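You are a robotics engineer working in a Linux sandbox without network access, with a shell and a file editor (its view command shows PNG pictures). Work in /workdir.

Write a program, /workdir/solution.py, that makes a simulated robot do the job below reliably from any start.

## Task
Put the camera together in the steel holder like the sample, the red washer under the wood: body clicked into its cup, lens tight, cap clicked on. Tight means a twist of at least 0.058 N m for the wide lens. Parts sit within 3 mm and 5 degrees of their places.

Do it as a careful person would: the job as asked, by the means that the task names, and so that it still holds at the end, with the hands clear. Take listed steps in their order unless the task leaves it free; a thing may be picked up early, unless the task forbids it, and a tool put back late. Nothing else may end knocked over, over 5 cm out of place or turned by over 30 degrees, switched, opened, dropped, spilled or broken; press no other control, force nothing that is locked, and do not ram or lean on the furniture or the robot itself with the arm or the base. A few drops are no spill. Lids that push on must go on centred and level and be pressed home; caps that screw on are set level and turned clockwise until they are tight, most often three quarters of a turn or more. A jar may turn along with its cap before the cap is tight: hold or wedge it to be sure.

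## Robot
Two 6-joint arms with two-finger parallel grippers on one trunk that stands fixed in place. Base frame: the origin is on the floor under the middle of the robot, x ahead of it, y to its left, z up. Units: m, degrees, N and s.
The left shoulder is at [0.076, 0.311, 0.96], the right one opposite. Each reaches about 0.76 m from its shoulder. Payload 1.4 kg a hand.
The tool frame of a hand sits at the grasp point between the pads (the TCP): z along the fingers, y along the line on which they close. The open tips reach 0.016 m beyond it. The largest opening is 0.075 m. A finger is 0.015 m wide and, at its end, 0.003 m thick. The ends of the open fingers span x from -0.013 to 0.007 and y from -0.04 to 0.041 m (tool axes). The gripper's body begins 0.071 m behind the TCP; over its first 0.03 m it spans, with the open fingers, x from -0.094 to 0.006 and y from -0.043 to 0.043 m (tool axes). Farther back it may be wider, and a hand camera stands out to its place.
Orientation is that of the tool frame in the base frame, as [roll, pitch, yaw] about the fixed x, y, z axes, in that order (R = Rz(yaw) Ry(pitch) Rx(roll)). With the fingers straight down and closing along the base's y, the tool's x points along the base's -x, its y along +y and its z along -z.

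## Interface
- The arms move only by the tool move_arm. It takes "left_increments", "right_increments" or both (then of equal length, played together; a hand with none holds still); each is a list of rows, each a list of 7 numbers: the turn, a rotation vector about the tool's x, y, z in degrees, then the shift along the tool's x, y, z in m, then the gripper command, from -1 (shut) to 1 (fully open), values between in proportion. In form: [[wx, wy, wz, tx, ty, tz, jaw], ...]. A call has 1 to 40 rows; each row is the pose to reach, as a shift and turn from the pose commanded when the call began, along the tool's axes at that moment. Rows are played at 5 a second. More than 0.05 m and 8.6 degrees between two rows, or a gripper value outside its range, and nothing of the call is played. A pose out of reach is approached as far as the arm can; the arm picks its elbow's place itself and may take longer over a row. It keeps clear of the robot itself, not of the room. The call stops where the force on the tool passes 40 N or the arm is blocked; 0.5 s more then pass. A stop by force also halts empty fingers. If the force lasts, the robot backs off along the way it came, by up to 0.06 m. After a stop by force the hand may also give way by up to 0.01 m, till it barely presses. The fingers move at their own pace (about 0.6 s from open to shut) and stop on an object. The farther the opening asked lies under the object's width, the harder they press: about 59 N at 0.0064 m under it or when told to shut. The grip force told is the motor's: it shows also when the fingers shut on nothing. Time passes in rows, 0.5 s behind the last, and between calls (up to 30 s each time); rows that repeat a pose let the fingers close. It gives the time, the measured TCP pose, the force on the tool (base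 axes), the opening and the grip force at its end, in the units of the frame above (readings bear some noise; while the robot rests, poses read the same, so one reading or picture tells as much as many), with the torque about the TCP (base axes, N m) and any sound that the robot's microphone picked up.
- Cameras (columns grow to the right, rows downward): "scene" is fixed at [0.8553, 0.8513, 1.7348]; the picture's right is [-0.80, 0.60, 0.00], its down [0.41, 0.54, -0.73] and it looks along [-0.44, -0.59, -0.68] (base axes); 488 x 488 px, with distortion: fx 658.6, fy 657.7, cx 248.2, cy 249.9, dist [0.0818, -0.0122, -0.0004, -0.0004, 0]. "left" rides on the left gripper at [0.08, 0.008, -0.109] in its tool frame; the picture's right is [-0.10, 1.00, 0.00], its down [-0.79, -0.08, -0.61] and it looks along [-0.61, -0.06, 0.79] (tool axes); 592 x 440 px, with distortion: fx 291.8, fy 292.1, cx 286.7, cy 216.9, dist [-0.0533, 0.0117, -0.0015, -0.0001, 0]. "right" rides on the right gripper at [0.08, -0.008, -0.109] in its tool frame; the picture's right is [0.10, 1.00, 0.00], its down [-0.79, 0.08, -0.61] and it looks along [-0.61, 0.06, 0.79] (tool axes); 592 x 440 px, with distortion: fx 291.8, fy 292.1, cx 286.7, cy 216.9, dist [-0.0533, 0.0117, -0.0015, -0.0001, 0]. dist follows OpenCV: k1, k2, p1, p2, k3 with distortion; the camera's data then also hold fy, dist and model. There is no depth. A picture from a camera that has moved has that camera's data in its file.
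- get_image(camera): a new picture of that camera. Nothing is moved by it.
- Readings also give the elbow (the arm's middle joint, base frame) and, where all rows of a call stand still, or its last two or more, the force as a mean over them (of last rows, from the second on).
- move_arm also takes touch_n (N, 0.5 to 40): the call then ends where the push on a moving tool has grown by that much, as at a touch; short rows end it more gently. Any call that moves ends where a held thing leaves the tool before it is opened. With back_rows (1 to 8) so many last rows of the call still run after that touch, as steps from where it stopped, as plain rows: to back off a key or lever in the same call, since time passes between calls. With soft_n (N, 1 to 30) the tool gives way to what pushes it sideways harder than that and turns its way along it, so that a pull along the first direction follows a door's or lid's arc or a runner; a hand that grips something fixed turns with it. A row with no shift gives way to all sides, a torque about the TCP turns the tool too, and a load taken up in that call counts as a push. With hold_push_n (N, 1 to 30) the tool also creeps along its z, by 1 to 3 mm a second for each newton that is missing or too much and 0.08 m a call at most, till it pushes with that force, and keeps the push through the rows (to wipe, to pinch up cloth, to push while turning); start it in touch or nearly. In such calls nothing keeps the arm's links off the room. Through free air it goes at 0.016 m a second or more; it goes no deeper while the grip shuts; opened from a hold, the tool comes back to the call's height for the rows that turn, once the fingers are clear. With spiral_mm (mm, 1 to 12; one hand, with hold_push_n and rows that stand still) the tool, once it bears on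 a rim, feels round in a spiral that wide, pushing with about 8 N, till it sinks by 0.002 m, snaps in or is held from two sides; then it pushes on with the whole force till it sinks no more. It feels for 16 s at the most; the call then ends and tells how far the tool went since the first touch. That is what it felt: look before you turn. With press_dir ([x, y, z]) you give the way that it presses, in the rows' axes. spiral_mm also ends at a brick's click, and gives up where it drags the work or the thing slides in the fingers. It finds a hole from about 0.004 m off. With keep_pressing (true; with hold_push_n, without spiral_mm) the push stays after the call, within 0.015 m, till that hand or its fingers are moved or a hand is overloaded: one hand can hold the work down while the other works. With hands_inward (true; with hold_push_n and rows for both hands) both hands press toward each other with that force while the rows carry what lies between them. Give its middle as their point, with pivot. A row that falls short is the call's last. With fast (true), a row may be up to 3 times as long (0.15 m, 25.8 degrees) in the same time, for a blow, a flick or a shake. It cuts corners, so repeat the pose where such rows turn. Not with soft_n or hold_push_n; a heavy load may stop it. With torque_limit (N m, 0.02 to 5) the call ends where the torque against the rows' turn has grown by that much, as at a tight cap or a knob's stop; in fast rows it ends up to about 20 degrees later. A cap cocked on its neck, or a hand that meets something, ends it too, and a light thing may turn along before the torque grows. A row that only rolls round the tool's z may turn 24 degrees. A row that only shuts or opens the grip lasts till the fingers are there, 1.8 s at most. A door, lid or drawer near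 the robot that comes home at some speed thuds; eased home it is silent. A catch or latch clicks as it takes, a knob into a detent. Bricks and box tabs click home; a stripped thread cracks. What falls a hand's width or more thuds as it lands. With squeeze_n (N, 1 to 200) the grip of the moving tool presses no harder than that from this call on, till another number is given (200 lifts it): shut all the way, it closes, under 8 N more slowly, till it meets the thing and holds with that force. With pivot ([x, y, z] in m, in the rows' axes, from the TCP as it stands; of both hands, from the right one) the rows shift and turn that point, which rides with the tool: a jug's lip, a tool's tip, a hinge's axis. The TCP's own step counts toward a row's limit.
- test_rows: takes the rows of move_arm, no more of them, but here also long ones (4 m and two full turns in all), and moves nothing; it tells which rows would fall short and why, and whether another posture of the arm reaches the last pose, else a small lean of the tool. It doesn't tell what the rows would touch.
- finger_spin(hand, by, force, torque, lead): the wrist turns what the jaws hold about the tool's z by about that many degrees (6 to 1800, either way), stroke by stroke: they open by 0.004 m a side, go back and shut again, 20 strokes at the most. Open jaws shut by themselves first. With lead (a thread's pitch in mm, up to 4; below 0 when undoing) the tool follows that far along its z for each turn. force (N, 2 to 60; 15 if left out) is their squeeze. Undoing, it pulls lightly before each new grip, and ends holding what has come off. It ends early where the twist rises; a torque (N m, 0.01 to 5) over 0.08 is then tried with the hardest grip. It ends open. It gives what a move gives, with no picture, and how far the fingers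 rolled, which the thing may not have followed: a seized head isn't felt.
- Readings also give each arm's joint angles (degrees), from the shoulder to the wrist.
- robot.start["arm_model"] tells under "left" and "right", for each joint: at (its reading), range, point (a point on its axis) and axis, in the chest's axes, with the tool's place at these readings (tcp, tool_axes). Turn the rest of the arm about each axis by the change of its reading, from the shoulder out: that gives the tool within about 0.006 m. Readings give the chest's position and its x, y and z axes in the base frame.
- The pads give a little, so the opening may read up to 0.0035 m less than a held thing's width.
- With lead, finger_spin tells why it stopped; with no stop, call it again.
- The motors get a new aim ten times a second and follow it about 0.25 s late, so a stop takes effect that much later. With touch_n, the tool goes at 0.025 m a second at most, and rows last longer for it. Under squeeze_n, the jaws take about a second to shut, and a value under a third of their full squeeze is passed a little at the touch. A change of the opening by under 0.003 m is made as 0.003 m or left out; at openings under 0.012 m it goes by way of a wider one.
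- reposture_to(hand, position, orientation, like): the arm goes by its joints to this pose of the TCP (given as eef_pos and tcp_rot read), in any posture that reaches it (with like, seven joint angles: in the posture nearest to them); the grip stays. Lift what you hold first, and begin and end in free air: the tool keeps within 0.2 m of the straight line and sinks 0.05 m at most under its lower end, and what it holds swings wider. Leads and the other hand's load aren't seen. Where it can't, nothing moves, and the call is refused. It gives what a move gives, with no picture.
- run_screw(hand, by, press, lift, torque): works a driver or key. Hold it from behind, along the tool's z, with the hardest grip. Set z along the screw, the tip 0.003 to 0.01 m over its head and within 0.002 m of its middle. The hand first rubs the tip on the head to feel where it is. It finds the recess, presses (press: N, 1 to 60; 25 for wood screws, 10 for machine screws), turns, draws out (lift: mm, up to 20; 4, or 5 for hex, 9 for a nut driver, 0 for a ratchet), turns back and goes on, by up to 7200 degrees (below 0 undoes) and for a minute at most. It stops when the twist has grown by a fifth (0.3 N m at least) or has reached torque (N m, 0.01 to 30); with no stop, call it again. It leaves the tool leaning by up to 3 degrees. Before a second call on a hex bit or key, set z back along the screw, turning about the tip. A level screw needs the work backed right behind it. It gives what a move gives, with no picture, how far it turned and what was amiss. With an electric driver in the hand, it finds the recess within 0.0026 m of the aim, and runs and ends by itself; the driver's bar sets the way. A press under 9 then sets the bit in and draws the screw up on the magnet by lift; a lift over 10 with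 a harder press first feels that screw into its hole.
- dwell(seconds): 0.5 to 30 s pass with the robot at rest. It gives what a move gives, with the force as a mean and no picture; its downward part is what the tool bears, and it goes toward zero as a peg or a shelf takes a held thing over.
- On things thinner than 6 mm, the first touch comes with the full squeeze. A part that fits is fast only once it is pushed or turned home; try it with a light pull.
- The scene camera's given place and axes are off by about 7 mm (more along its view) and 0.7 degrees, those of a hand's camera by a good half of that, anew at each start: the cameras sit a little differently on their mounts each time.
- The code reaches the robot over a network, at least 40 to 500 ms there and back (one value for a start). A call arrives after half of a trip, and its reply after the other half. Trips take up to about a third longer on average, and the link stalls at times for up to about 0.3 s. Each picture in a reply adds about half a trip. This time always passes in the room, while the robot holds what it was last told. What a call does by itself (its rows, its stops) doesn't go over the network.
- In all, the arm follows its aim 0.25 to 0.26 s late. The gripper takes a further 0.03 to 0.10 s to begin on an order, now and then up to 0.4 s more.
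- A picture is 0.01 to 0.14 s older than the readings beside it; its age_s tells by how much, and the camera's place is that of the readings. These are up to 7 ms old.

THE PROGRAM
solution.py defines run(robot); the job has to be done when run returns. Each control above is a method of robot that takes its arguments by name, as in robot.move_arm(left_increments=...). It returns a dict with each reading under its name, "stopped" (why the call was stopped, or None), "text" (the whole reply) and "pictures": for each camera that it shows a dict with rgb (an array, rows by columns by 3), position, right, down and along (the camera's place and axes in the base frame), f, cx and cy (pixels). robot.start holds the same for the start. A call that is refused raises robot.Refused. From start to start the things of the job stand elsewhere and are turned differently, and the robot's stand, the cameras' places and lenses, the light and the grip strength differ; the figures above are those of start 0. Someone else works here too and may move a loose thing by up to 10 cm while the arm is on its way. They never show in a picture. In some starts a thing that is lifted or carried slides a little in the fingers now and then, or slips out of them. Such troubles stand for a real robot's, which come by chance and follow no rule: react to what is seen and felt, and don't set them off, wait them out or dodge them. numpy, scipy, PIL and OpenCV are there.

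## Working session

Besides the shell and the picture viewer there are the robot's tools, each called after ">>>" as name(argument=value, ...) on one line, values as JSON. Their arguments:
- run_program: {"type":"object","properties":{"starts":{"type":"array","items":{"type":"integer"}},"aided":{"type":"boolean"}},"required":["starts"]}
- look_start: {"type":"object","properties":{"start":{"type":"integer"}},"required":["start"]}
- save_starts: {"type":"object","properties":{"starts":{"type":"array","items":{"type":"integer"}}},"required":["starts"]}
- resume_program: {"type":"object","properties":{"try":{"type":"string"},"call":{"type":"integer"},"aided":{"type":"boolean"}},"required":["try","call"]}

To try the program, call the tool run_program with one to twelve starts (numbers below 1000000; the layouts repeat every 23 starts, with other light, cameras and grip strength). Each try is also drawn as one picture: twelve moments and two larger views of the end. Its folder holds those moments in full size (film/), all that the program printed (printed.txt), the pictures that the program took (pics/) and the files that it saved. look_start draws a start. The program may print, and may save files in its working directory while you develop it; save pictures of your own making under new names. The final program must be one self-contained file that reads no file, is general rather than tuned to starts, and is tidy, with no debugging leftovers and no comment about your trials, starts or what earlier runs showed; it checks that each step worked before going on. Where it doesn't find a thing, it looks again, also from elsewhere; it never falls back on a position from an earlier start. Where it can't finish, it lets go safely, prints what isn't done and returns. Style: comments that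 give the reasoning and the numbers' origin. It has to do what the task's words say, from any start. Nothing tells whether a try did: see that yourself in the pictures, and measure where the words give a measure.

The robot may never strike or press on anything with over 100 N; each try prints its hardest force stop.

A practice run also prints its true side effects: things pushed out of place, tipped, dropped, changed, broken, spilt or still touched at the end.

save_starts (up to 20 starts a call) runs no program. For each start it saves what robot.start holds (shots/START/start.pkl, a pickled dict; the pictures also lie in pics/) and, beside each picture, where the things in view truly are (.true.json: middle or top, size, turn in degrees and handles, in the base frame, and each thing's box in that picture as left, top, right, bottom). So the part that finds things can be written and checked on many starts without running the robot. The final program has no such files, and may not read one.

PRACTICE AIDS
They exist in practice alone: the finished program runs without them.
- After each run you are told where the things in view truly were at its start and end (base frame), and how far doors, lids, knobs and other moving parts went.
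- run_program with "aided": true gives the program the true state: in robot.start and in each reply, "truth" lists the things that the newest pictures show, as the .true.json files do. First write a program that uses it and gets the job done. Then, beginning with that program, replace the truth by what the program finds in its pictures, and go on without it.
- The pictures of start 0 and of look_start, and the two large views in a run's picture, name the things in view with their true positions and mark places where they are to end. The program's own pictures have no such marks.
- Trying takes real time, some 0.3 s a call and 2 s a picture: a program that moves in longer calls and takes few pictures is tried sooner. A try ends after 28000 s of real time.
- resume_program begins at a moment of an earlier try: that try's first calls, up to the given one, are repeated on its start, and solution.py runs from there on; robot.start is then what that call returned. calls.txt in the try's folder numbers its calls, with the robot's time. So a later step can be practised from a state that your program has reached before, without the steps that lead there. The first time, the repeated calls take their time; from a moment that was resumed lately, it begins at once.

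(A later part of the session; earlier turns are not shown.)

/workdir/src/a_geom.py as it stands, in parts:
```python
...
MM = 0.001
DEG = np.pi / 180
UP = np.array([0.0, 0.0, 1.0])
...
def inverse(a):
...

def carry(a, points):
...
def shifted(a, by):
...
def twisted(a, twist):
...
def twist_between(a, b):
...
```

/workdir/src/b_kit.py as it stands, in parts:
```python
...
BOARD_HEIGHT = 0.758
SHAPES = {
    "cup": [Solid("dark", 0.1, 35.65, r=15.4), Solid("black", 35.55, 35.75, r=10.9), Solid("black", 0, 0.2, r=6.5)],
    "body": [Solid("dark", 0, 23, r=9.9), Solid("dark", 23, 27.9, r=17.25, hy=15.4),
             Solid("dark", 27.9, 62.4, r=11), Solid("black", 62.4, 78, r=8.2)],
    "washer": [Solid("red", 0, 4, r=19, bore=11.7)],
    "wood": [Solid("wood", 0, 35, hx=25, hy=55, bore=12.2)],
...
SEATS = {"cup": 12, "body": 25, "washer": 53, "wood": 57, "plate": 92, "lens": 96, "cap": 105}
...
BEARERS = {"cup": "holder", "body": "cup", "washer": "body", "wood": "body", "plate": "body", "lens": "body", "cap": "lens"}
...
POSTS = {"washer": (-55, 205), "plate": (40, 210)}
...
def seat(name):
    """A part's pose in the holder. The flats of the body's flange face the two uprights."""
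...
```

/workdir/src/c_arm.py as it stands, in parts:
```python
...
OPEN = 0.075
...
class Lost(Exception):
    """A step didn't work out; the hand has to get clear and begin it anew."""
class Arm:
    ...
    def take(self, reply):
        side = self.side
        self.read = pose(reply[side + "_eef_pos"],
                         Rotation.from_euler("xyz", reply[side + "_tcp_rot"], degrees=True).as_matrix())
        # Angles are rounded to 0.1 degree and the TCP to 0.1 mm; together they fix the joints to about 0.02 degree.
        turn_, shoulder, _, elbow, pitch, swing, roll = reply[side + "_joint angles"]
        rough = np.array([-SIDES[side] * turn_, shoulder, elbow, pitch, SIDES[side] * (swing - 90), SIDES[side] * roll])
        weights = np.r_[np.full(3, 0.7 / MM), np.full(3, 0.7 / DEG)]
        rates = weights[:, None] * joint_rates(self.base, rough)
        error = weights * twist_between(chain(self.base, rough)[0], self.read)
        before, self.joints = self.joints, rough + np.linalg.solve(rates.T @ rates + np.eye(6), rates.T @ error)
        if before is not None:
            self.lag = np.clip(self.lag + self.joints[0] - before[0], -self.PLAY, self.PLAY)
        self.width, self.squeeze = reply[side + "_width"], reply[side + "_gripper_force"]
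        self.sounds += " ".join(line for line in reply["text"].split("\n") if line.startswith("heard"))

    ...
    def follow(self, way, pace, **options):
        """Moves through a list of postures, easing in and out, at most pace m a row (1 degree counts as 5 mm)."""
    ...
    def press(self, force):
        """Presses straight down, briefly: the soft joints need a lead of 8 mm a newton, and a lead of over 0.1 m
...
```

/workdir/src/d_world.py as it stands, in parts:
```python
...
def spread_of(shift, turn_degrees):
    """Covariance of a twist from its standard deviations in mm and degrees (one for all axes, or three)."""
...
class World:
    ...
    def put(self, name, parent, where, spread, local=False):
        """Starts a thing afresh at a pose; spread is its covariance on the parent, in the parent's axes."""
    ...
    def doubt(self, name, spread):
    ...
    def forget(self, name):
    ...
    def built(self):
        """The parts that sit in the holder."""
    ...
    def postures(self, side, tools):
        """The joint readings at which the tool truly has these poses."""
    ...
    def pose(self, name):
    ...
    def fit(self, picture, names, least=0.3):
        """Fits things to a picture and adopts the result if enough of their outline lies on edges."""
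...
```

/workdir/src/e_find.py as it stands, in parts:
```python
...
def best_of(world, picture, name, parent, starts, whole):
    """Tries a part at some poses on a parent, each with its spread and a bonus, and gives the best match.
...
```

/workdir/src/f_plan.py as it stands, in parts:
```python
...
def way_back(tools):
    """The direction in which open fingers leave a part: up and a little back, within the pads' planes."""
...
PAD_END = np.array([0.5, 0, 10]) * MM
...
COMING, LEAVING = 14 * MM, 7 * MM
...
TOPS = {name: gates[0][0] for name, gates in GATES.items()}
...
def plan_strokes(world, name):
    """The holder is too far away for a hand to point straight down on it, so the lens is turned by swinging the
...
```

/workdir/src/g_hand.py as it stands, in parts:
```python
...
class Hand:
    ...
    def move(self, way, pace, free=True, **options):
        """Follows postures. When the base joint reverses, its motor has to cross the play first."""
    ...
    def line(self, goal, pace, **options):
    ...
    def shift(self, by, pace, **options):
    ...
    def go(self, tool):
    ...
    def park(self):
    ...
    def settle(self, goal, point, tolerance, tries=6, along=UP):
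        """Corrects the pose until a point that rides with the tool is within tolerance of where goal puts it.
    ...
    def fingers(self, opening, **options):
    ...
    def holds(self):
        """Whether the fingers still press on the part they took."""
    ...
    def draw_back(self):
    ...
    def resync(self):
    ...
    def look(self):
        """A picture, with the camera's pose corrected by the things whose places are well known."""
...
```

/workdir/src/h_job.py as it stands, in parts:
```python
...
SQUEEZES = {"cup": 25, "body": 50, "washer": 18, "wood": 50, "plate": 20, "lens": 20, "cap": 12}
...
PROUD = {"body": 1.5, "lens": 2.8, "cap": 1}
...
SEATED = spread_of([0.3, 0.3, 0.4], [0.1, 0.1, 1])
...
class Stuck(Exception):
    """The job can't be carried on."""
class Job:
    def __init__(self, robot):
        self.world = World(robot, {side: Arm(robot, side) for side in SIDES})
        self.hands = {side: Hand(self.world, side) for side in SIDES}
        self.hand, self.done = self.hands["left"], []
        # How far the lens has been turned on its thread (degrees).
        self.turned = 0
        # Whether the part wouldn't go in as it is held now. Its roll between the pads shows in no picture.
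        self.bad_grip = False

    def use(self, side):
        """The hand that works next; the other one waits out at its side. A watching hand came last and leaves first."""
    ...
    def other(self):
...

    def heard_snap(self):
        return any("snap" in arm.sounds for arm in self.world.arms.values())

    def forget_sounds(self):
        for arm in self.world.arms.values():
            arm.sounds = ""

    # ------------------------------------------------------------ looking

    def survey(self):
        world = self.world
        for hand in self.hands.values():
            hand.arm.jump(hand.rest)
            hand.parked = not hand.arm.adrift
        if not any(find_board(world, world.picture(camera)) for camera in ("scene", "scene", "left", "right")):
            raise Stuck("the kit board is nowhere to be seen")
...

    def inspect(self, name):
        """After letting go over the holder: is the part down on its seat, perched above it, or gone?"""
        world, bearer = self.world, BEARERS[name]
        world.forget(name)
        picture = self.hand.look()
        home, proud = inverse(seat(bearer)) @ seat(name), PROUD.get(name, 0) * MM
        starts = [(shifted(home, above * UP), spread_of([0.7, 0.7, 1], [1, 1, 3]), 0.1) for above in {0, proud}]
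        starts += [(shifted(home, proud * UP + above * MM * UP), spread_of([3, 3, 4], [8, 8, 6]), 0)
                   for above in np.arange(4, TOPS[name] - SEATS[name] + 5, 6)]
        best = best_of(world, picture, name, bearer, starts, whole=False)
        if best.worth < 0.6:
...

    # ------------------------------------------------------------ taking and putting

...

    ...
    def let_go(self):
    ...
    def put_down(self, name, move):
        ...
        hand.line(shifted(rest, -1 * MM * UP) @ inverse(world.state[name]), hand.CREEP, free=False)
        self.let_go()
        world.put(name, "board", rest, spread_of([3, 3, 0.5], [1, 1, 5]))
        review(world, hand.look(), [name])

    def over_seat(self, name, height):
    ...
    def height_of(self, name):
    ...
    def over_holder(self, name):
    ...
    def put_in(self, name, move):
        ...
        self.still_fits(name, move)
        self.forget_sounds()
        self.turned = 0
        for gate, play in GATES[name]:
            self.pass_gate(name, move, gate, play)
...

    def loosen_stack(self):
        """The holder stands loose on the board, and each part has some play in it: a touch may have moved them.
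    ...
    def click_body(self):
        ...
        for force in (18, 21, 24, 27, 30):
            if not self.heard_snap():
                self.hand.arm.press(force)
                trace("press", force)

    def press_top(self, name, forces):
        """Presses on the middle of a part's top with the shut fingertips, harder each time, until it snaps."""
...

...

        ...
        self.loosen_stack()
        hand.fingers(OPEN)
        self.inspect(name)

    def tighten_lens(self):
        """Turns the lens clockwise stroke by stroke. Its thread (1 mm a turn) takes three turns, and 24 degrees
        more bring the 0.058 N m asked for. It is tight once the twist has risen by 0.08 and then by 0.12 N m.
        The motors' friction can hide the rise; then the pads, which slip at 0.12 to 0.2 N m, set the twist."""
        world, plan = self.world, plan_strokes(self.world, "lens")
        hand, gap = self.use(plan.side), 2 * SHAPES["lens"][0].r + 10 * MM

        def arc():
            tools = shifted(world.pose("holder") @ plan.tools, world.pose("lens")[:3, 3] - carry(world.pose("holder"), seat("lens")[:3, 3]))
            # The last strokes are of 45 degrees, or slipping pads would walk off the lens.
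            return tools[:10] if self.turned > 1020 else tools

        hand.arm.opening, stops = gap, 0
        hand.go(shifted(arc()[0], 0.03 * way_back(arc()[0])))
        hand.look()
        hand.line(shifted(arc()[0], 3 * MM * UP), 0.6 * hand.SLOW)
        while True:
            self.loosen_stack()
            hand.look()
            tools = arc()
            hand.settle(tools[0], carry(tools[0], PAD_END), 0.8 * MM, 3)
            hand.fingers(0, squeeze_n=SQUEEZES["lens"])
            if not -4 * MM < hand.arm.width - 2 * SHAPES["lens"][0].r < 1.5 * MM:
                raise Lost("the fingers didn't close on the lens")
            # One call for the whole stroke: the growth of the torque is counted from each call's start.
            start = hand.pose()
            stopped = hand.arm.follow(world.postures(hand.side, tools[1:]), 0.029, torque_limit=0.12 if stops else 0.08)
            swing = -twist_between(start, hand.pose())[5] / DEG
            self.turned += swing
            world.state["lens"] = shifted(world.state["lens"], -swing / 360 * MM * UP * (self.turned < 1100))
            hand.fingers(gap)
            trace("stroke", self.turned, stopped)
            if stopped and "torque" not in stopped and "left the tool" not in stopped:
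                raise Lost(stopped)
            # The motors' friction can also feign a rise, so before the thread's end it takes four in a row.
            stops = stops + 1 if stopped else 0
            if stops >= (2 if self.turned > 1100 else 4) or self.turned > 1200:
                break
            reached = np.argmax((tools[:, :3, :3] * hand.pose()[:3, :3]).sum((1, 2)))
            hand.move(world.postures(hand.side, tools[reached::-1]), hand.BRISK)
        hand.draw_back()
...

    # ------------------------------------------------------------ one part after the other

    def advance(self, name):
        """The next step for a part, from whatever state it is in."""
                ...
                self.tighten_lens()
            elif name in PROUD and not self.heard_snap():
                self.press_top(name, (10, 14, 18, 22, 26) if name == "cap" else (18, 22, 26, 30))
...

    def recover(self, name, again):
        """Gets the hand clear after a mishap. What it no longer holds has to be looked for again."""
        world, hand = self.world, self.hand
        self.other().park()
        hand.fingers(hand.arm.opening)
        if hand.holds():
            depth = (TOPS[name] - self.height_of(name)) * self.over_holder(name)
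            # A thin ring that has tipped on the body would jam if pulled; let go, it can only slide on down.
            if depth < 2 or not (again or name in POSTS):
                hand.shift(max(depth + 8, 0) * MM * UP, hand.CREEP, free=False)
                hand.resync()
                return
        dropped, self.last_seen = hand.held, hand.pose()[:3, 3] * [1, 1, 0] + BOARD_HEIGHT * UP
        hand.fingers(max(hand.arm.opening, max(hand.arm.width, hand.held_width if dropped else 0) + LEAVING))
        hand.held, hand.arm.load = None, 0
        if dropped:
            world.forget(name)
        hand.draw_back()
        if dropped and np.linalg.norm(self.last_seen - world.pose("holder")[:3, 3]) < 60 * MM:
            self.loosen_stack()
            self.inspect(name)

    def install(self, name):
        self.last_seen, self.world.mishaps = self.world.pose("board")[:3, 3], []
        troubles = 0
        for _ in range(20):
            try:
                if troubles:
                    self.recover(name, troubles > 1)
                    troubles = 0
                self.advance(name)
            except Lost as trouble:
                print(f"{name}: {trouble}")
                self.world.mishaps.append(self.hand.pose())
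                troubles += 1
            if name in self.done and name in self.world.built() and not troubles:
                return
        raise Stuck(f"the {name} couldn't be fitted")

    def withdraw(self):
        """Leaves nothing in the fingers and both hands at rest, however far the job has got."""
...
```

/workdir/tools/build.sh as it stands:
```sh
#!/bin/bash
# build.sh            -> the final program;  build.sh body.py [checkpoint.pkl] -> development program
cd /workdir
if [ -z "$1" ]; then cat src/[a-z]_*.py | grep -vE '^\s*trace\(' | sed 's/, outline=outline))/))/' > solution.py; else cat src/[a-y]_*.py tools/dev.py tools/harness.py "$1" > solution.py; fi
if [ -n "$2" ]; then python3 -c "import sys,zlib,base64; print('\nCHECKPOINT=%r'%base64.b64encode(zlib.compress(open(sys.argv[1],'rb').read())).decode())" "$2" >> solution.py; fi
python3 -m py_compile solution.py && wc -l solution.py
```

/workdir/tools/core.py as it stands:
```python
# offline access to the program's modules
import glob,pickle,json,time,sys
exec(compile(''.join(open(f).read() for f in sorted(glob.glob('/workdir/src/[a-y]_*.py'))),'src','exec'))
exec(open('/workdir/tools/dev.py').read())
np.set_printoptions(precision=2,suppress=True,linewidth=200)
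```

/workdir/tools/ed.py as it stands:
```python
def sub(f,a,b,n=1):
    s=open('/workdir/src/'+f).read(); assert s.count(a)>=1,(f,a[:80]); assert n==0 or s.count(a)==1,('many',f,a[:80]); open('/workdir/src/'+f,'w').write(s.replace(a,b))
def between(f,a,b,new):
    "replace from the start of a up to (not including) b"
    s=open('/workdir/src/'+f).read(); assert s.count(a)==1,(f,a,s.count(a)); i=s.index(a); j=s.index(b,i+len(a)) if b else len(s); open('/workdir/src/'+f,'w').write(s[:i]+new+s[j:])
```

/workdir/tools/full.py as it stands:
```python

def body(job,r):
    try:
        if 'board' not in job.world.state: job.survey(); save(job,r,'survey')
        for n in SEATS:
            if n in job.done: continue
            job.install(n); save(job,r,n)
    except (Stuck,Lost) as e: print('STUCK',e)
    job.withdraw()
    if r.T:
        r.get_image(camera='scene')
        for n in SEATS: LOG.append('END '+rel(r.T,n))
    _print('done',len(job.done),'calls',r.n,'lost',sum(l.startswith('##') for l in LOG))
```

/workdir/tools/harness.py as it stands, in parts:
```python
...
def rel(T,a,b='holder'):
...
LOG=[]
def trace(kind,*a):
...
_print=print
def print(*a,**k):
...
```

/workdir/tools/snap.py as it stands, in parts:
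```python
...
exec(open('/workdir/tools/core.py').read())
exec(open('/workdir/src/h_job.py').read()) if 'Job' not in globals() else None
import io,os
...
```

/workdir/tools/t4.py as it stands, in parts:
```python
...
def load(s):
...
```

View /workdir/runs/035_start59/film.png

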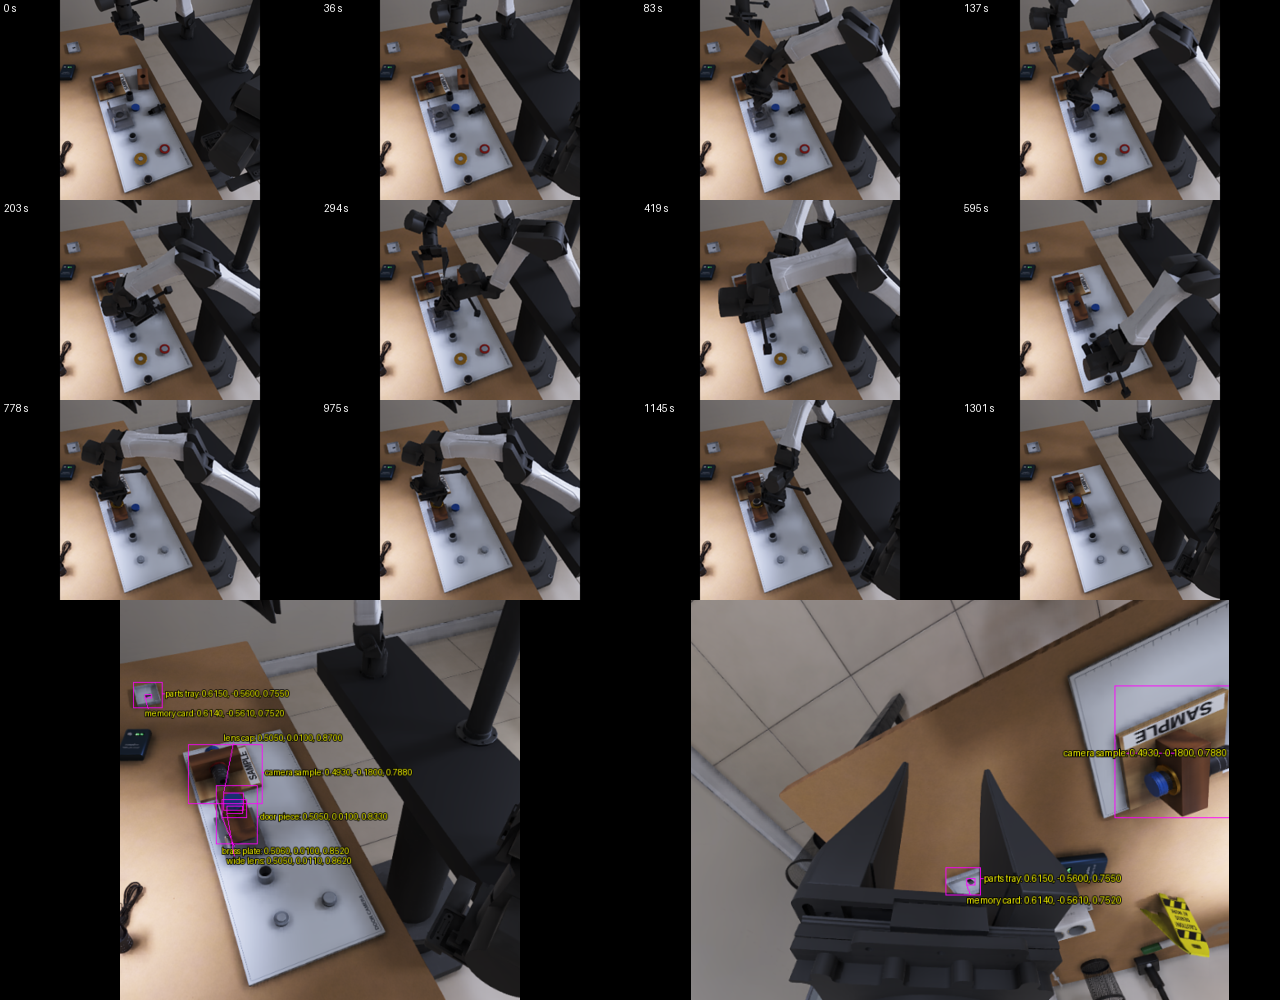

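```bash
cd /workdir && export OMP_NUM_THREADS=1; cat tools/ck.py; python3 tools/ck.py 034_start1 493; cat > /tmp/body.py <<'E'

def body(job,r):
    w=job.world; job.bad_grip=False
    def st(tag):
        r.get_image(camera=job.hand.side); r.get_image(camera='scene')
        _print(tag,rel(r.T,'cap'),'|',rel(r.T,'lens'),'|',np.round(r.T['holder'][:3,3]*1e3),[a.sounds for a in w.arms.values()]); job.forget_sounds()
    st('start')
    plan=plan_strokes(w,'cap'); hand=job.use(plan.side)
    axes=(w.pose('holder')@plan.tools[len(plan.tools)//2])[:3,:3]
    grip=pose(carry(w.pose('cap'),[0,0,7*MM])-axes@PAD_END,axes)
    hand.fingers(0.048); hand.line(shifted(grip,.02*UP),hand.SLOW); hand.look(); hand.line(grip,hand.CREEP); hand.look(); hand.settle(grip,carry(grip,PAD_END),MM)
    hand.fingers(0,squeeze_n=12); _print('width',hand.arm.width); st('gripped')
    z=hand.pose()[2,3]
    try: hand.shift(.015*UP,hand.CREEP,free=False)
    except Lost as e: _print(e)
    _print('rose',(hand.pose()[2,3]-z)*1e3,hand.arm.width); st('pulled')
    hand.shift((z-hand.pose()[2,3])*UP,hand.CREEP,free=False); hand.fingers(0.048); hand.draw_back(); st('released')
    job.press_top('cap',(14,18,22)); st('pressed')
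    _print('\n'.join(LOG))
E
tools/build.sh /tmp/body.py /tmp/ck.pkl
```

```text
# ck.py RUN CALL : checkpoint /tmp/ck.pkl from the snapshot at that picture call
import pickle,sys
S=pickle.load(open('/workdir/runs/%s/snaps.pkl'%sys.argv[1],'rb'))
open('/tmp/ck.pkl','wb').write(next(x[3] for x in S if x[0]==int(sys.argv[2])))
2182 solution.py
```

>>> resume_program(try="034_start1", call=493, aided=true)

```text
start 1: the program ran to its end; ended at 1291 s after 2 calls; force stops 0; side effects: none; picture: runs/036_start1/film.png
truly, at the start (base frame, m): grooved cup middle [0.431, 0.081, 0.776], turned 41.0 degrees; red washer middle [0.49, 0.165, 0.767], turned -90.0 degrees; door piece middle [0.43, -0.274, 0.775], turned -112.0 degrees; brass plate middle [0.585, 0.17, 0.767], turned -90.0 degrees; camera body middle [0.43, 0.141, 0.772], turned -60.0 degrees; wide lens middle [0.545, 0.085, 0.766], turned 13.0 degrees; lens cap middle [0.416, -0.021, 0.763], turned 6.0 degrees; white kit board middle [0.545, -0.04, 0.766], turned -90.0 degrees; camera sample middle [0.593, -0.23, 0.788], turned -90.0 degrees; camera holder middle [0.605, -0.04, 0.795], turned -90.0 degrees
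truly, at the end (base frame, m): grooved cup middle [0.605, -0.039, 0.788], turned -21.0 degrees; red washer middle [0.605, -0.039, 0.813], turned -99.0 degrees; door piece middle [0.605, -0.039, 0.833], turned 88.0 degrees; brass plate middle [0.605, -0.039, 0.852], turned -40.0 degrees; camera body middle [0.605, -0.039, 0.823], turned 86.0 degrees; wide lens middle [0.605, -0.039, 0.862], turned -32.0 degrees; lens cap middle [0.606, -0.039, 0.87], turned 67.0 degrees; camera holder middle [0.605, -0.04, 0.795], turned -90.0 degrees; white kit board middle [0.545, -0.04, 0.766], turned -90.0 degrees; camera sample middle [0.593, -0.23, 0.788], turned -90.0 degrees; camera antenna middle [0.838, 0.1, 0.817], turned to 1.3 degrees (shut 0.0, open 90.0); usb cable middle [0.837, 0.033, 0.755]; fisheye lens middle [0.851, 0.108, 0.835], turned -90.0 degrees; focus ring middle [0.851, 0.108, 0.824], turned to 60.0 degrees (shut 0.0, open 120.0); usb charger middle [0.88, -0.027, 0.782], turned -163.0 degrees; door camera middle [0.851, 0.108, 0.792], turned -152.0 degrees
truly, parts that move: left mouse button turns from 0 (shut) to 2 (open) degrees: -0 at the start, -0 to -0 on the way, -0 at the end; scroll wheel turns from 0 (shut) to 360 (open) degrees: -0 at the start, -0 to -0 on the way, -0 at the end; right mouse button turns from 0 (shut) to 2 (open) degrees: -0 at the start, -0 to -0 on the way, -0 at the end; camera antenna turns from 0 (shut) to 90 (open) degrees: 1.3 at the start, 1.3 to 1.3 on the way, 1.3 at the end; down arrow key slides from 0 (shut) to 2 (open) mm: -0 at the start, -0 to -0 on the way, -0 at the end; left arrow key slides from 0 (shut) to 2 (open) mm: -0 at the start, -0 to -0 on the way, -0 at the end; right alt key slides from 0 (shut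) to 2 (open) mm: -0 at the start, -0 to -0 on the way, -0 at the end; space key slides from 0 (shut) to 2 (open) mm: -0 at the start, -0 to -0 on the way, -0 at the end
start cap 1.0 1.0 106.0 t0 y67 | lens 0.0 1.0 95.7 t0 y-32 | [605. -40. 758.] ['', 'heard: snap']
CRASH KeyError('cap')
```

```bash
cd /workdir && export OMP_NUM_THREADS=1; sed -i "s/    st('start')/    job.inspect('cap'); st('start')/" /tmp/body.py; tools/build.sh /tmp/body.py /tmp/ck.pkl
```

```text
2182 solution.py
```

>>> resume_program(try="034_start1", call=493, aided=true)

```text
start 1: the program ran to its end; ended at 1348 s after 35 calls; force stops 0; side effects: none; picture: runs/037_start1/film.png
truly, at the start (base frame, m): grooved cup middle [0.431, 0.081, 0.776], turned 41.0 degrees; red washer middle [0.49, 0.165, 0.767], turned -90.0 degrees; door piece middle [0.43, -0.274, 0.775], turned -112.0 degrees; brass plate middle [0.585, 0.17, 0.767], turned -90.0 degrees; camera body middle [0.43, 0.141, 0.772], turned -60.0 degrees; wide lens middle [0.545, 0.085, 0.766], turned 13.0 degrees; lens cap middle [0.416, -0.021, 0.763], turned 6.0 degrees; white kit board middle [0.545, -0.04, 0.766], turned -90.0 degrees; camera sample middle [0.593, -0.23, 0.788], turned -90.0 degrees; camera holder middle [0.605, -0.04, 0.795], turned -90.0 degrees
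truly, at the end (base frame, m): door piece middle [0.605, -0.04, 0.833], turned 90.0 degrees; brass plate middle [0.605, -0.04, 0.852], turned -39.0 degrees; wide lens middle [0.605, -0.04, 0.862], turned -31.0 degrees; lens cap middle [0.606, -0.039, 0.87], turned 68.0 degrees; camera holder middle [0.605, -0.04, 0.795], turned -90.0 degrees; white kit board middle [0.545, -0.04, 0.766], turned -90.0 degrees; camera sample middle [0.593, -0.23, 0.788], turned -90.0 degrees; camera antenna middle [0.838, 0.1, 0.817], turned to 1.3 degrees (shut 0.0, open 90.0); usb cable middle [0.837, 0.033, 0.755]; fisheye lens middle [0.851, 0.108, 0.835], turned -90.0 degrees; focus ring middle [0.851, 0.108, 0.824], turned to 60.0 degrees (shut 0.0, open 120.0); usb charger middle [0.88, -0.027, 0.782], turned -163.0 degrees; door camera middle [0.851, 0.108, 0.792], turned -152.0 degrees; big usb plug middle [0.853, 0.067, 0.754], turned -19.0 degrees; rear cover middle [0.851, 0.108, 0.768], turned -152.0 degrees; micro plug middle [0.896, 0.038, 0.753], turned -143.0 degrees
truly, parts that move: camera antenna turns from 0 (shut) to 90 (open) degrees: 1.3 at the start, 1.3 to 1.3 on the way, 1.3 at the end; focus ring turns from 0 (shut) to 120 (open) degrees: 60 at the start, 60 to 60 on the way, 60 at the end
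start cap 1.0 1.0 106.0 t0 y67 | lens 0.0 1.0 95.7 t0 y-32 | [605. -40. 758.] ['', 'heard: snap']
width 0.0344
gripped cap 1.0 2.0 106.0 t0 y67 | lens 0.0 1.0 95.7 t0 y-32 | [605. -40. 758.] ['', '']
rose 1.851441535848708 0.0344
pulled cap -1.2 0.1 106.0 t2 y67 | lens -0.8 0.2 96.7 t2 y-32 | [605. -40. 758.] ['', '']
released cap 1.0 1.0 106.0 t0 y68 | lens 1.0 0.0 95.7 t0 y-31 | [605. -40. 758.] ['', '']
pressed cap 1.0 1.0 106.0 t0 y68 | lens 0.0 0.0 95.7 t0 y-31 | [605. -40. 758.] ['', '']
494 inspect cap [w1.70] [-0.1  0.2  0.9  0.   0.  -0. ] T: 1.0 1.0 106.0 t0 y67 E: -0.6 0.9 106.5 t0 y0
521 press 14
522 press 18
523 press 22
526 inspect cap [w1.73] [ 0.1  0.2  0.7  0.   0.  -0. ] T: 1.0 1.0 106.0 t0 y68 E: -0.3 0.8 106.4 t0 y1
```

```bash
cd /workdir && export OMP_NUM_THREADS=1; grep -h "heard" runs/03[0-5]*/trace.txt | sed -E 's/.*heard/heard/' | sort | uniq -c; for d in runs/03[24]_start*; do echo -n "$(basename $d): "; grep stroke $d/trace.txt | awk '{s=($4=="None")?"":"*"; for(i=1;i<=NF;i++) if($i=="T:"){z=$(i+3); y=$(i+5)}; o[NR]=int($3) s "(" z "," y ")"; if(s && $3<1000) early=early " E" int($3)} END{for(i=NR-4;i<=NR;i++) printf "%s ",o[i]; print early}'; done
```

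```text
     43 heard: snap
032_start0: 990(96.7,y-61) 1080(96.7,y-150) 1124(95.7,y167) 1167(95.7,y154) 1211(95.7,y154) 
032_start1:      
032_start14: 991(96.7,y-160) 1081(95.7,y110) 1124(95.7,y68) 1168(95.7,y51) 1212(95.7,y50) 
032_start21:      
032_start22: 1079(95.7,y163) 1123(95.7,y119) 1152*(95.7,y107) 1196(95.7,y105) 1228*(95.7,y105) 
032_start5: 987(96.7,y96) 1078(96.7,y6) 1123(95.7,y-34) 1167(95.7,y-49) 1212(95.7,y-52) 
032_start7: 1083(95.7,y-132) 1127(95.7,y-174) 1171(95.7,y169) 1187*(95.7,y171) 1231(95.7,y168) 
032_start9: 988(96.7,y12) 1079(96.7,y-77) 1123(95.7,y-120) 1158*(95.7,y-135) 1202(95.7,y-139) 
034_start1: 993(96.7,y119) 1082(95.7,y31) 1126(95.7,y-9) 1171(95.7,y-19) 1216(95.7,y-32) 
034_start10: 989(96.7,y13) 1079(95.7,y-76) 1123(95.7,y-106) 1166(95.7,y-125) 1210(95.7,y-137) 
034_start12: 1078(96.7,y-122) 1123(95.7,y-166) 1166(95.7,y161) 1168*(95.7,y161) 1188*(95.7,y161) 
034_start19: 1080(95.7,y36) 1119*(95.7,y0) 1163(95.7,y-15) 1188*(95.7,y-15) 1233(95.7,y-15) 
034_start2: 1081(95.7,y180) 1124(95.7,y136) 1168(95.7,y129) 1170*(95.7,y129) 1214(95.7,y116) 
034_start21: 992(96.7,y-80) 1082(95.7,y-168) 1126(95.7,y149) 1169(95.7,y139) 1214(95.7,y137) 
034_start4: 992(96.7,y9) 1081(95.7,y-80) 1126(95.7,y-117) 1170(95.7,y-134) 1214(95.7,y-136) 
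034_start6: 808(96.7,y-40) 897(96.7,y-129) 986(96.7,y142) 1076(96.7,y52) 1120(95.7,y9) 
```

```bash
cd /workdir && export OMP_NUM_THREADS=1; cat > /tmp/q.py <<'E'
exec(open('/workdir/tools/core.py').read())
np.set_printoptions(precision=2,suppress=True,linewidth=200)
for d in sorted(glob.glob('/workdir/runs/03[24]_start*')):
    L=pickle.load(open(d+'/log.pkl','rb')); row=[]; row2=[]
    for i,(n,k,o,c) in enumerate(L):
        if 'torque_limit' in k:
            s='left' if 'left_increments' in k else 'right'
            nxt=L[i+1][2]; prv=L[i-1][2]
            row.append('%+.2f%s'%(o[s+'_wrist_torque'][2],'*' if o['stopped'] else ' ')); row2.append('%+.2f '%(o[s+'_wrist_torque'][2]-nxt[s+'_wrist_torque'][2]))
    if row: print(d.split('/')[-1][4:].ljust(8),s[0],' '.join(row[-9:])); print('  opened  ',' '.join(row2[-9:]))
E
python3 /tmp/q.py
```

```text
start0   l +0.04  +0.03  +0.05  +0.00  +0.02  -0.06  +0.19  +0.24  +0.13 
  opened   +0.06  -0.02  +0.07  -0.01  -0.03  -0.07  +0.10  +0.14  +0.12 
start14  l -0.05  +0.00  +0.01  +0.01  -0.02  -0.01  +0.19  +0.09  +0.19 
  opened   -0.02  -0.03  +0.01  +0.01  -0.04  -0.02  +0.11  -0.02  +0.12 
start22  l -0.01  +0.05  +0.03  +0.03  +0.04  +0.12  -0.04* +0.15  +0.10*
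  opened   -0.02  +0.01  +0.00  +0.06  +0.04  +0.01  -0.03  +0.08  +0.12 
start5   l +0.01  +0.03  +0.01  -0.01  -0.02  +0.03  +0.13  +0.04  +0.12 
  opened   -0.07  +0.03  +0.04  -0.02  -0.09  -0.01  +0.08  +0.00  +0.10 
start7   r +0.04  +0.02  +0.00  -0.01  +0.07  +0.16  +0.19  -0.01* +0.17 
  opened   +0.05  +0.04  +0.01  +0.01  +0.08  +0.08  +0.12  -0.01  +0.11 
start9   l -0.04  +0.00  +0.01  +0.06  +0.03  +0.04  +0.11  -0.02* +0.12 
  opened   -0.07  -0.01  +0.02  +0.08  +0.02  +0.02  +0.04  -0.05  +0.03 
start1   r +0.00  +0.02  +0.01  +0.08  +0.04  +0.07  +0.01  +0.09  +0.20 
  opened   +0.02  -0.03  -0.03  +0.10  +0.02  +0.03  -0.03  +0.06  +0.12 
start10  r +0.02  +0.05  -0.02  +0.05  +0.01  +0.01  +0.12  +0.20  +0.10 
  opened   +0.05  +0.06  -0.01  +0.02  +0.03  -0.03  +0.02  +0.08  +0.06 
start12  r +0.14  +0.02  +0.01  +0.08  +0.04  +0.08  +0.21  +0.03* -0.06*
  opened   +0.09  -0.01  -0.03  +0.04  +0.00  +0.04  +0.12  +0.09  -0.09 
start19  l +0.02  -0.01  +0.01  -0.01  +0.04  -0.01* +0.13  -0.02* +0.03 
  opened   +0.00  -0.02  -0.01  +0.00  +0.03  +0.01  +0.05  +0.00  -0.02 
start2   l +0.01  -0.04  +0.02  +0.04  +0.04  +0.16  +0.18  -0.02* +0.15 
  opened   +0.00  -0.01  +0.03  +0.01  +0.05  +0.06  +0.08  -0.02  +0.08 
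start21  r +0.03  +0.04  +0.04  +0.02  +0.05  -0.02  +0.13  +0.27  +0.15 
  opened   +0.01  +0.03  +0.06  +0.01  +0.00  -0.01  +0.06  +0.14  +0.08 
start4   r -0.03  +0.06  +0.02  +0.01  +0.00  -0.03  +0.11  +0.27  +0.12 
  opened   -0.03  +0.02  +0.00  +0.04  -0.01  -0.05  +0.12  +0.17  +0.02 
start6   l +0.06  +0.02  -0.01  +0.08  +0.01  +0.01  +0.01  +0.01  +0.12 
  opened   +0.05  -0.02  -0.02  +0.07  -0.02  -0.03  -0.03  -0.01  +0.00 
```

```bash
cd /workdir && export OMP_NUM_THREADS=1; python3 - <<'E'
exec(open('/workdir/tools/ed.py').read())
sub('c_arm.py','''        self.sounds += " ".join''','''        self.twist = reply[side + "_wrist_torque"][2]
        self.sounds += " ".join''')
between('h_job.py','    def tighten_lens','    # ------------------------------------------------------------ one part','''    def tighten_lens(self):
        """Turns the lens clockwise stroke by stroke until it is felt to be tight. Its thread (1 mm a turn) takes
        1080 degrees, and 24 more bring the 0.058 N m asked for. The pads slip at 0.12 to 0.2 N m, which spares it."""
        world, plan = self.world, plan_strokes(self.world, "lens")
        hand, gap = self.use(plan.side), 2 * SHAPES["lens"][0].r + 10 * MM

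        def arc():
            tools = shifted(world.pose("holder") @ plan.tools, world.pose("lens")[:3, 3] - carry(world.pose("holder"), seat("lens")[:3, 3]))
            # The last strokes are of 45 degrees, or slipping pads would walk off the lens.
            return tools[:10] if self.turned > 1020 else tools

        hand.arm.opening, twists, felt = gap, [0.02], []
        hand.go(shifted(arc()[0], 0.03 * way_back(arc()[0])))
        hand.look()
        hand.line(shifted(arc()[0], 3 * MM * UP), 0.6 * hand.SLOW)
        while True:
            self.loosen_stack()
            hand.look()
            tools = arc()
            hand.settle(tools[0], carry(tools[0], PAD_END), 0.8 * MM, 3)
            hand.fingers(0, squeeze_n=SQUEEZES["lens"])
            if not -4 * MM < hand.arm.width - 2 * SHAPES["lens"][0].r < 1.5 * MM:
                raise Lost("the fingers didn't close on the lens")
            # One call for the whole stroke: the growth of the torque is counted from each call's start.
            start = hand.pose()
            stopped = hand.arm.follow(world.postures(hand.side, tools[1:]), 0.029, torque_limit=0.12 if any(felt[-1:]) else 0.08)
            swing = -twist_between(start, hand.pose())[5] / DEG
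            self.turned += swing
            world.state["lens"] = shifted(world.state["lens"], -swing / 360 * MM * UP * (self.turned < 1100))
            # The motors' friction can hide the rise from the robot's stop. It then shows at the stroke's end,
            # against the free strokes' readings, which scatter by 0.04 N m.
            felt.append(bool(stopped) or hand.arm.twist > np.median(twists[:8]) + 0.07)
            twists.append(hand.arm.twist)
            hand.fingers(gap)
            trace("stroke", self.turned, stopped, twists[-1], felt[-1])
            if stopped and "torque" not in stopped and "left the tool" not in stopped:
                raise Lost(stopped)
            # Friction can also feign a rise, so it has to be felt twice, and before the thread's end four times.
            if (sum(felt[-3:]) >= 2 and self.turned > 1150) or sum(felt[-5:]) >= 4:
                break
            if self.turned > 2400:
                raise Stuck("the lens turns without getting tight")
            reached = np.argmax((tools[:, :3, :3] * hand.pose()[:3, :3]).sum((1, 2)))
            hand.move(world.postures(hand.side, tools[reached::-1]), hand.BRISK)
        hand.draw_back()
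        self.loosen_stack()
        self.inspect("lens", fast=self.turned > 1100)
        if self.turned > 1100 or ("lens" in world.built() and self.height_of("lens") < SEATS["lens"] + 0.3 * PROUD["lens"]):
            self.done.append("lens")

''')
between('h_job.py','    def inspect(','    # ------------------------------------------------------------ taking','''    def inspect(self, name, fast=False):
        """After letting go over the holder: is the part down on its seat, perched above it, or gone?
        One that has been heard or felt to come fast is on its seat, and the picture only tells where exactly."""
        world, bearer = self.world, BEARERS[name]
        world.forget(name)
        picture = self.hand.look()
        home, proud = inverse(seat(bearer)) @ seat(name), PROUD.get(name, 0) * MM
        if fast:
            world.put(name, bearer, home, SEATED + spread_of([0, 0, 0.6], 0), local=True)
            world.fit(picture, [name])
            trace("inspect", name, "fast")
            return
        starts = [(shifted(home, above * UP), spread_of([0.7, 0.7, 1], [1, 1, 3]), 0.1) for above in {0, proud}]
        starts += [(shifted(home, proud * UP + above * MM * UP), spread_of([3, 3, 4], [8, 8, 6]), 0)
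                   for above in np.arange(4, TOPS[name] - SEATS[name] + 5, 6)]
        best = best_of(world, picture, name, bearer, starts, whole=False)
        if best.worth < 0.6:
            trace("inspect", name, best)
            return
        off = twist_between(home, best.where)
        if np.linalg.norm(off[:3] - np.clip(off[2], 0, proud) * UP) < 2.2 * MM and np.linalg.norm(off[3:5]) < 4 * DEG:
            # A seated part is upright, and the body fills its cup.
            off[3:5], off[:2] = 0, off[:2] * (name != "body")
            world.put(name, bearer, twisted(home, off), SEATED, local=True)
            if proud:
                world.doubt(name, spread_of([0, 0, 2], 0))
                world.fit(picture, [name])
        else:
            world.put(name, "board", world.pose(bearer) @ best.where, spread_of(1.5, 3))
        trace("inspect", name, best, off)

''')
sub('h_job.py','''        self.let_go()
        self.loosen_stack()
        self.inspect(name)
''','''        self.let_go()
        self.loosen_stack()
        self.inspect(name, self.has_snapped(name))
''')
sub('h_job.py','''        hand.fingers(OPEN)
        self.inspect(name)
''','''        hand.fingers(OPEN)
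        self.inspect(name, self.has_snapped(name))
''')
sub('h_job.py','''    def heard_snap(self):
        return any("snap" in arm.sounds for arm in self.world.arms.values())
''','''    def has_snapped(self, name):
        return name in ("body", "cap") and any("snap" in arm.sounds for arm in self.world.arms.values())
''')
sub('h_job.py','''            if not self.heard_snap():
                self.hand.arm.press(force)''','''            if not self.has_snapped("body"):
                self.hand.arm.press(force)''')
sub('h_job.py','''            if not self.heard_snap():
                hand.arm.press(force)''','''            if not self.has_snapped(name):
                hand.arm.press(force)''')
sub('h_job.py','elif name in PROUD and not self.heard_snap():','elif name in PROUD and not self.has_snapped(name):')
sub('h_job.py','''        self.forget_sounds()
        self.turned = 0
''','''        self.turned = 0
''')
between('h_job.py','    def forget_sounds','    # ------------------------------------------------------------ looking','')
between('h_job.py','    def recover','    def withdraw','''    def recover(self, name, again):
        """Gets the hand clear after a mishap. What it no longer holds has to be looked for again."""
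        world, hand = self.world, self.hand
        self.other().park()
        hand.fingers(hand.arm.opening)
        if hand.holds() and not self.has_snapped(name):
            depth = (TOPS[name] - self.height_of(name)) * self.over_holder(name)
            # A thin ring that has tipped on the body would jam if pulled; let go, it can only slide on down.
            if depth < 2 or not (again or name in POSTS):
                hand.shift(max(depth + 8, 0) * MM * UP, hand.CREEP, free=False)
                hand.resync()
                return
        dropped = hand.held
        hand.fingers(max(hand.arm.opening, max(hand.arm.width, hand.held_width if dropped else 0) + LEAVING))
        hand.held, hand.arm.load = None, 0
        if dropped:
            world.forget(name)
            self.last_seen = hand.pose()[:3, 3] * [1, 1, 0] + BOARD_HEIGHT * UP
        hand.draw_back()
        if name in world.built() or (dropped and np.linalg.norm(self.last_seen - world.pose("holder")[:3, 3]) < 60 * MM):
            self.loosen_stack()
            self.inspect(name, self.has_snapped(name) or (name == "lens" and self.turned > 1100))

    def install(self, name):
        self.last_seen, self.world.mishaps = self.world.pose("board")[:3, 3], []
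        for arm in self.world.arms.values():
            arm.sounds = ""
        troubles = 0
        for _ in range(24):
            try:
                if troubles:
                    self.recover(name, troubles > 1)
                    troubles = 0
                self.advance(name)
            except Lost as trouble:
                print(f"{name}: {trouble}")
                self.world.mishaps.append(self.hand.pose())
                troubles += 1
            if name in self.done:
                return
        raise Stuck(f"the {name} couldn't be fitted")

''')
E
grep -n "heard_snap\|forget_sounds" src/*.py; tools/build.sh tools/full.py
```

```text
2181 solution.py
```

```bash
cd /workdir; ls; wc -l src/*.py; cat tools/build.sh
```

```text
__pycache__
keep
pics
runs
shots
solution.py
src
start0
tools
view
   399 src/a_geom.py
    73 src/b_kit.py
   212 src/c_arm.py
   223 src/d_world.py
   272 src/e_find.py
   274 src/f_plan.py
   139 src/g_hand.py
   491 src/h_job.py
    11 src/z_main.py
  2094 total
#!/bin/bash
# build.sh            -> the final program;  build.sh body.py [checkpoint.pkl] -> development program
cd /workdir
if [ -z "$1" ]; then cat src/[a-z]_*.py | grep -vE '^\s*trace\(' | sed 's/, outline=outline))/))/' > solution.py; else cat src/[a-y]_*.py tools/dev.py tools/harness.py "$1" > solution.py; fi
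if [ -n "$2" ]; then python3 -c "import sys,zlib,base64; print('\nCHECKPOINT=%r'%base64.b64encode(zlib.compress(open(sys.argv[1],'rb').read())).decode())" "$2" >> solution.py; fi
python3 -m py_compile solution.py && wc -l solution.py
```

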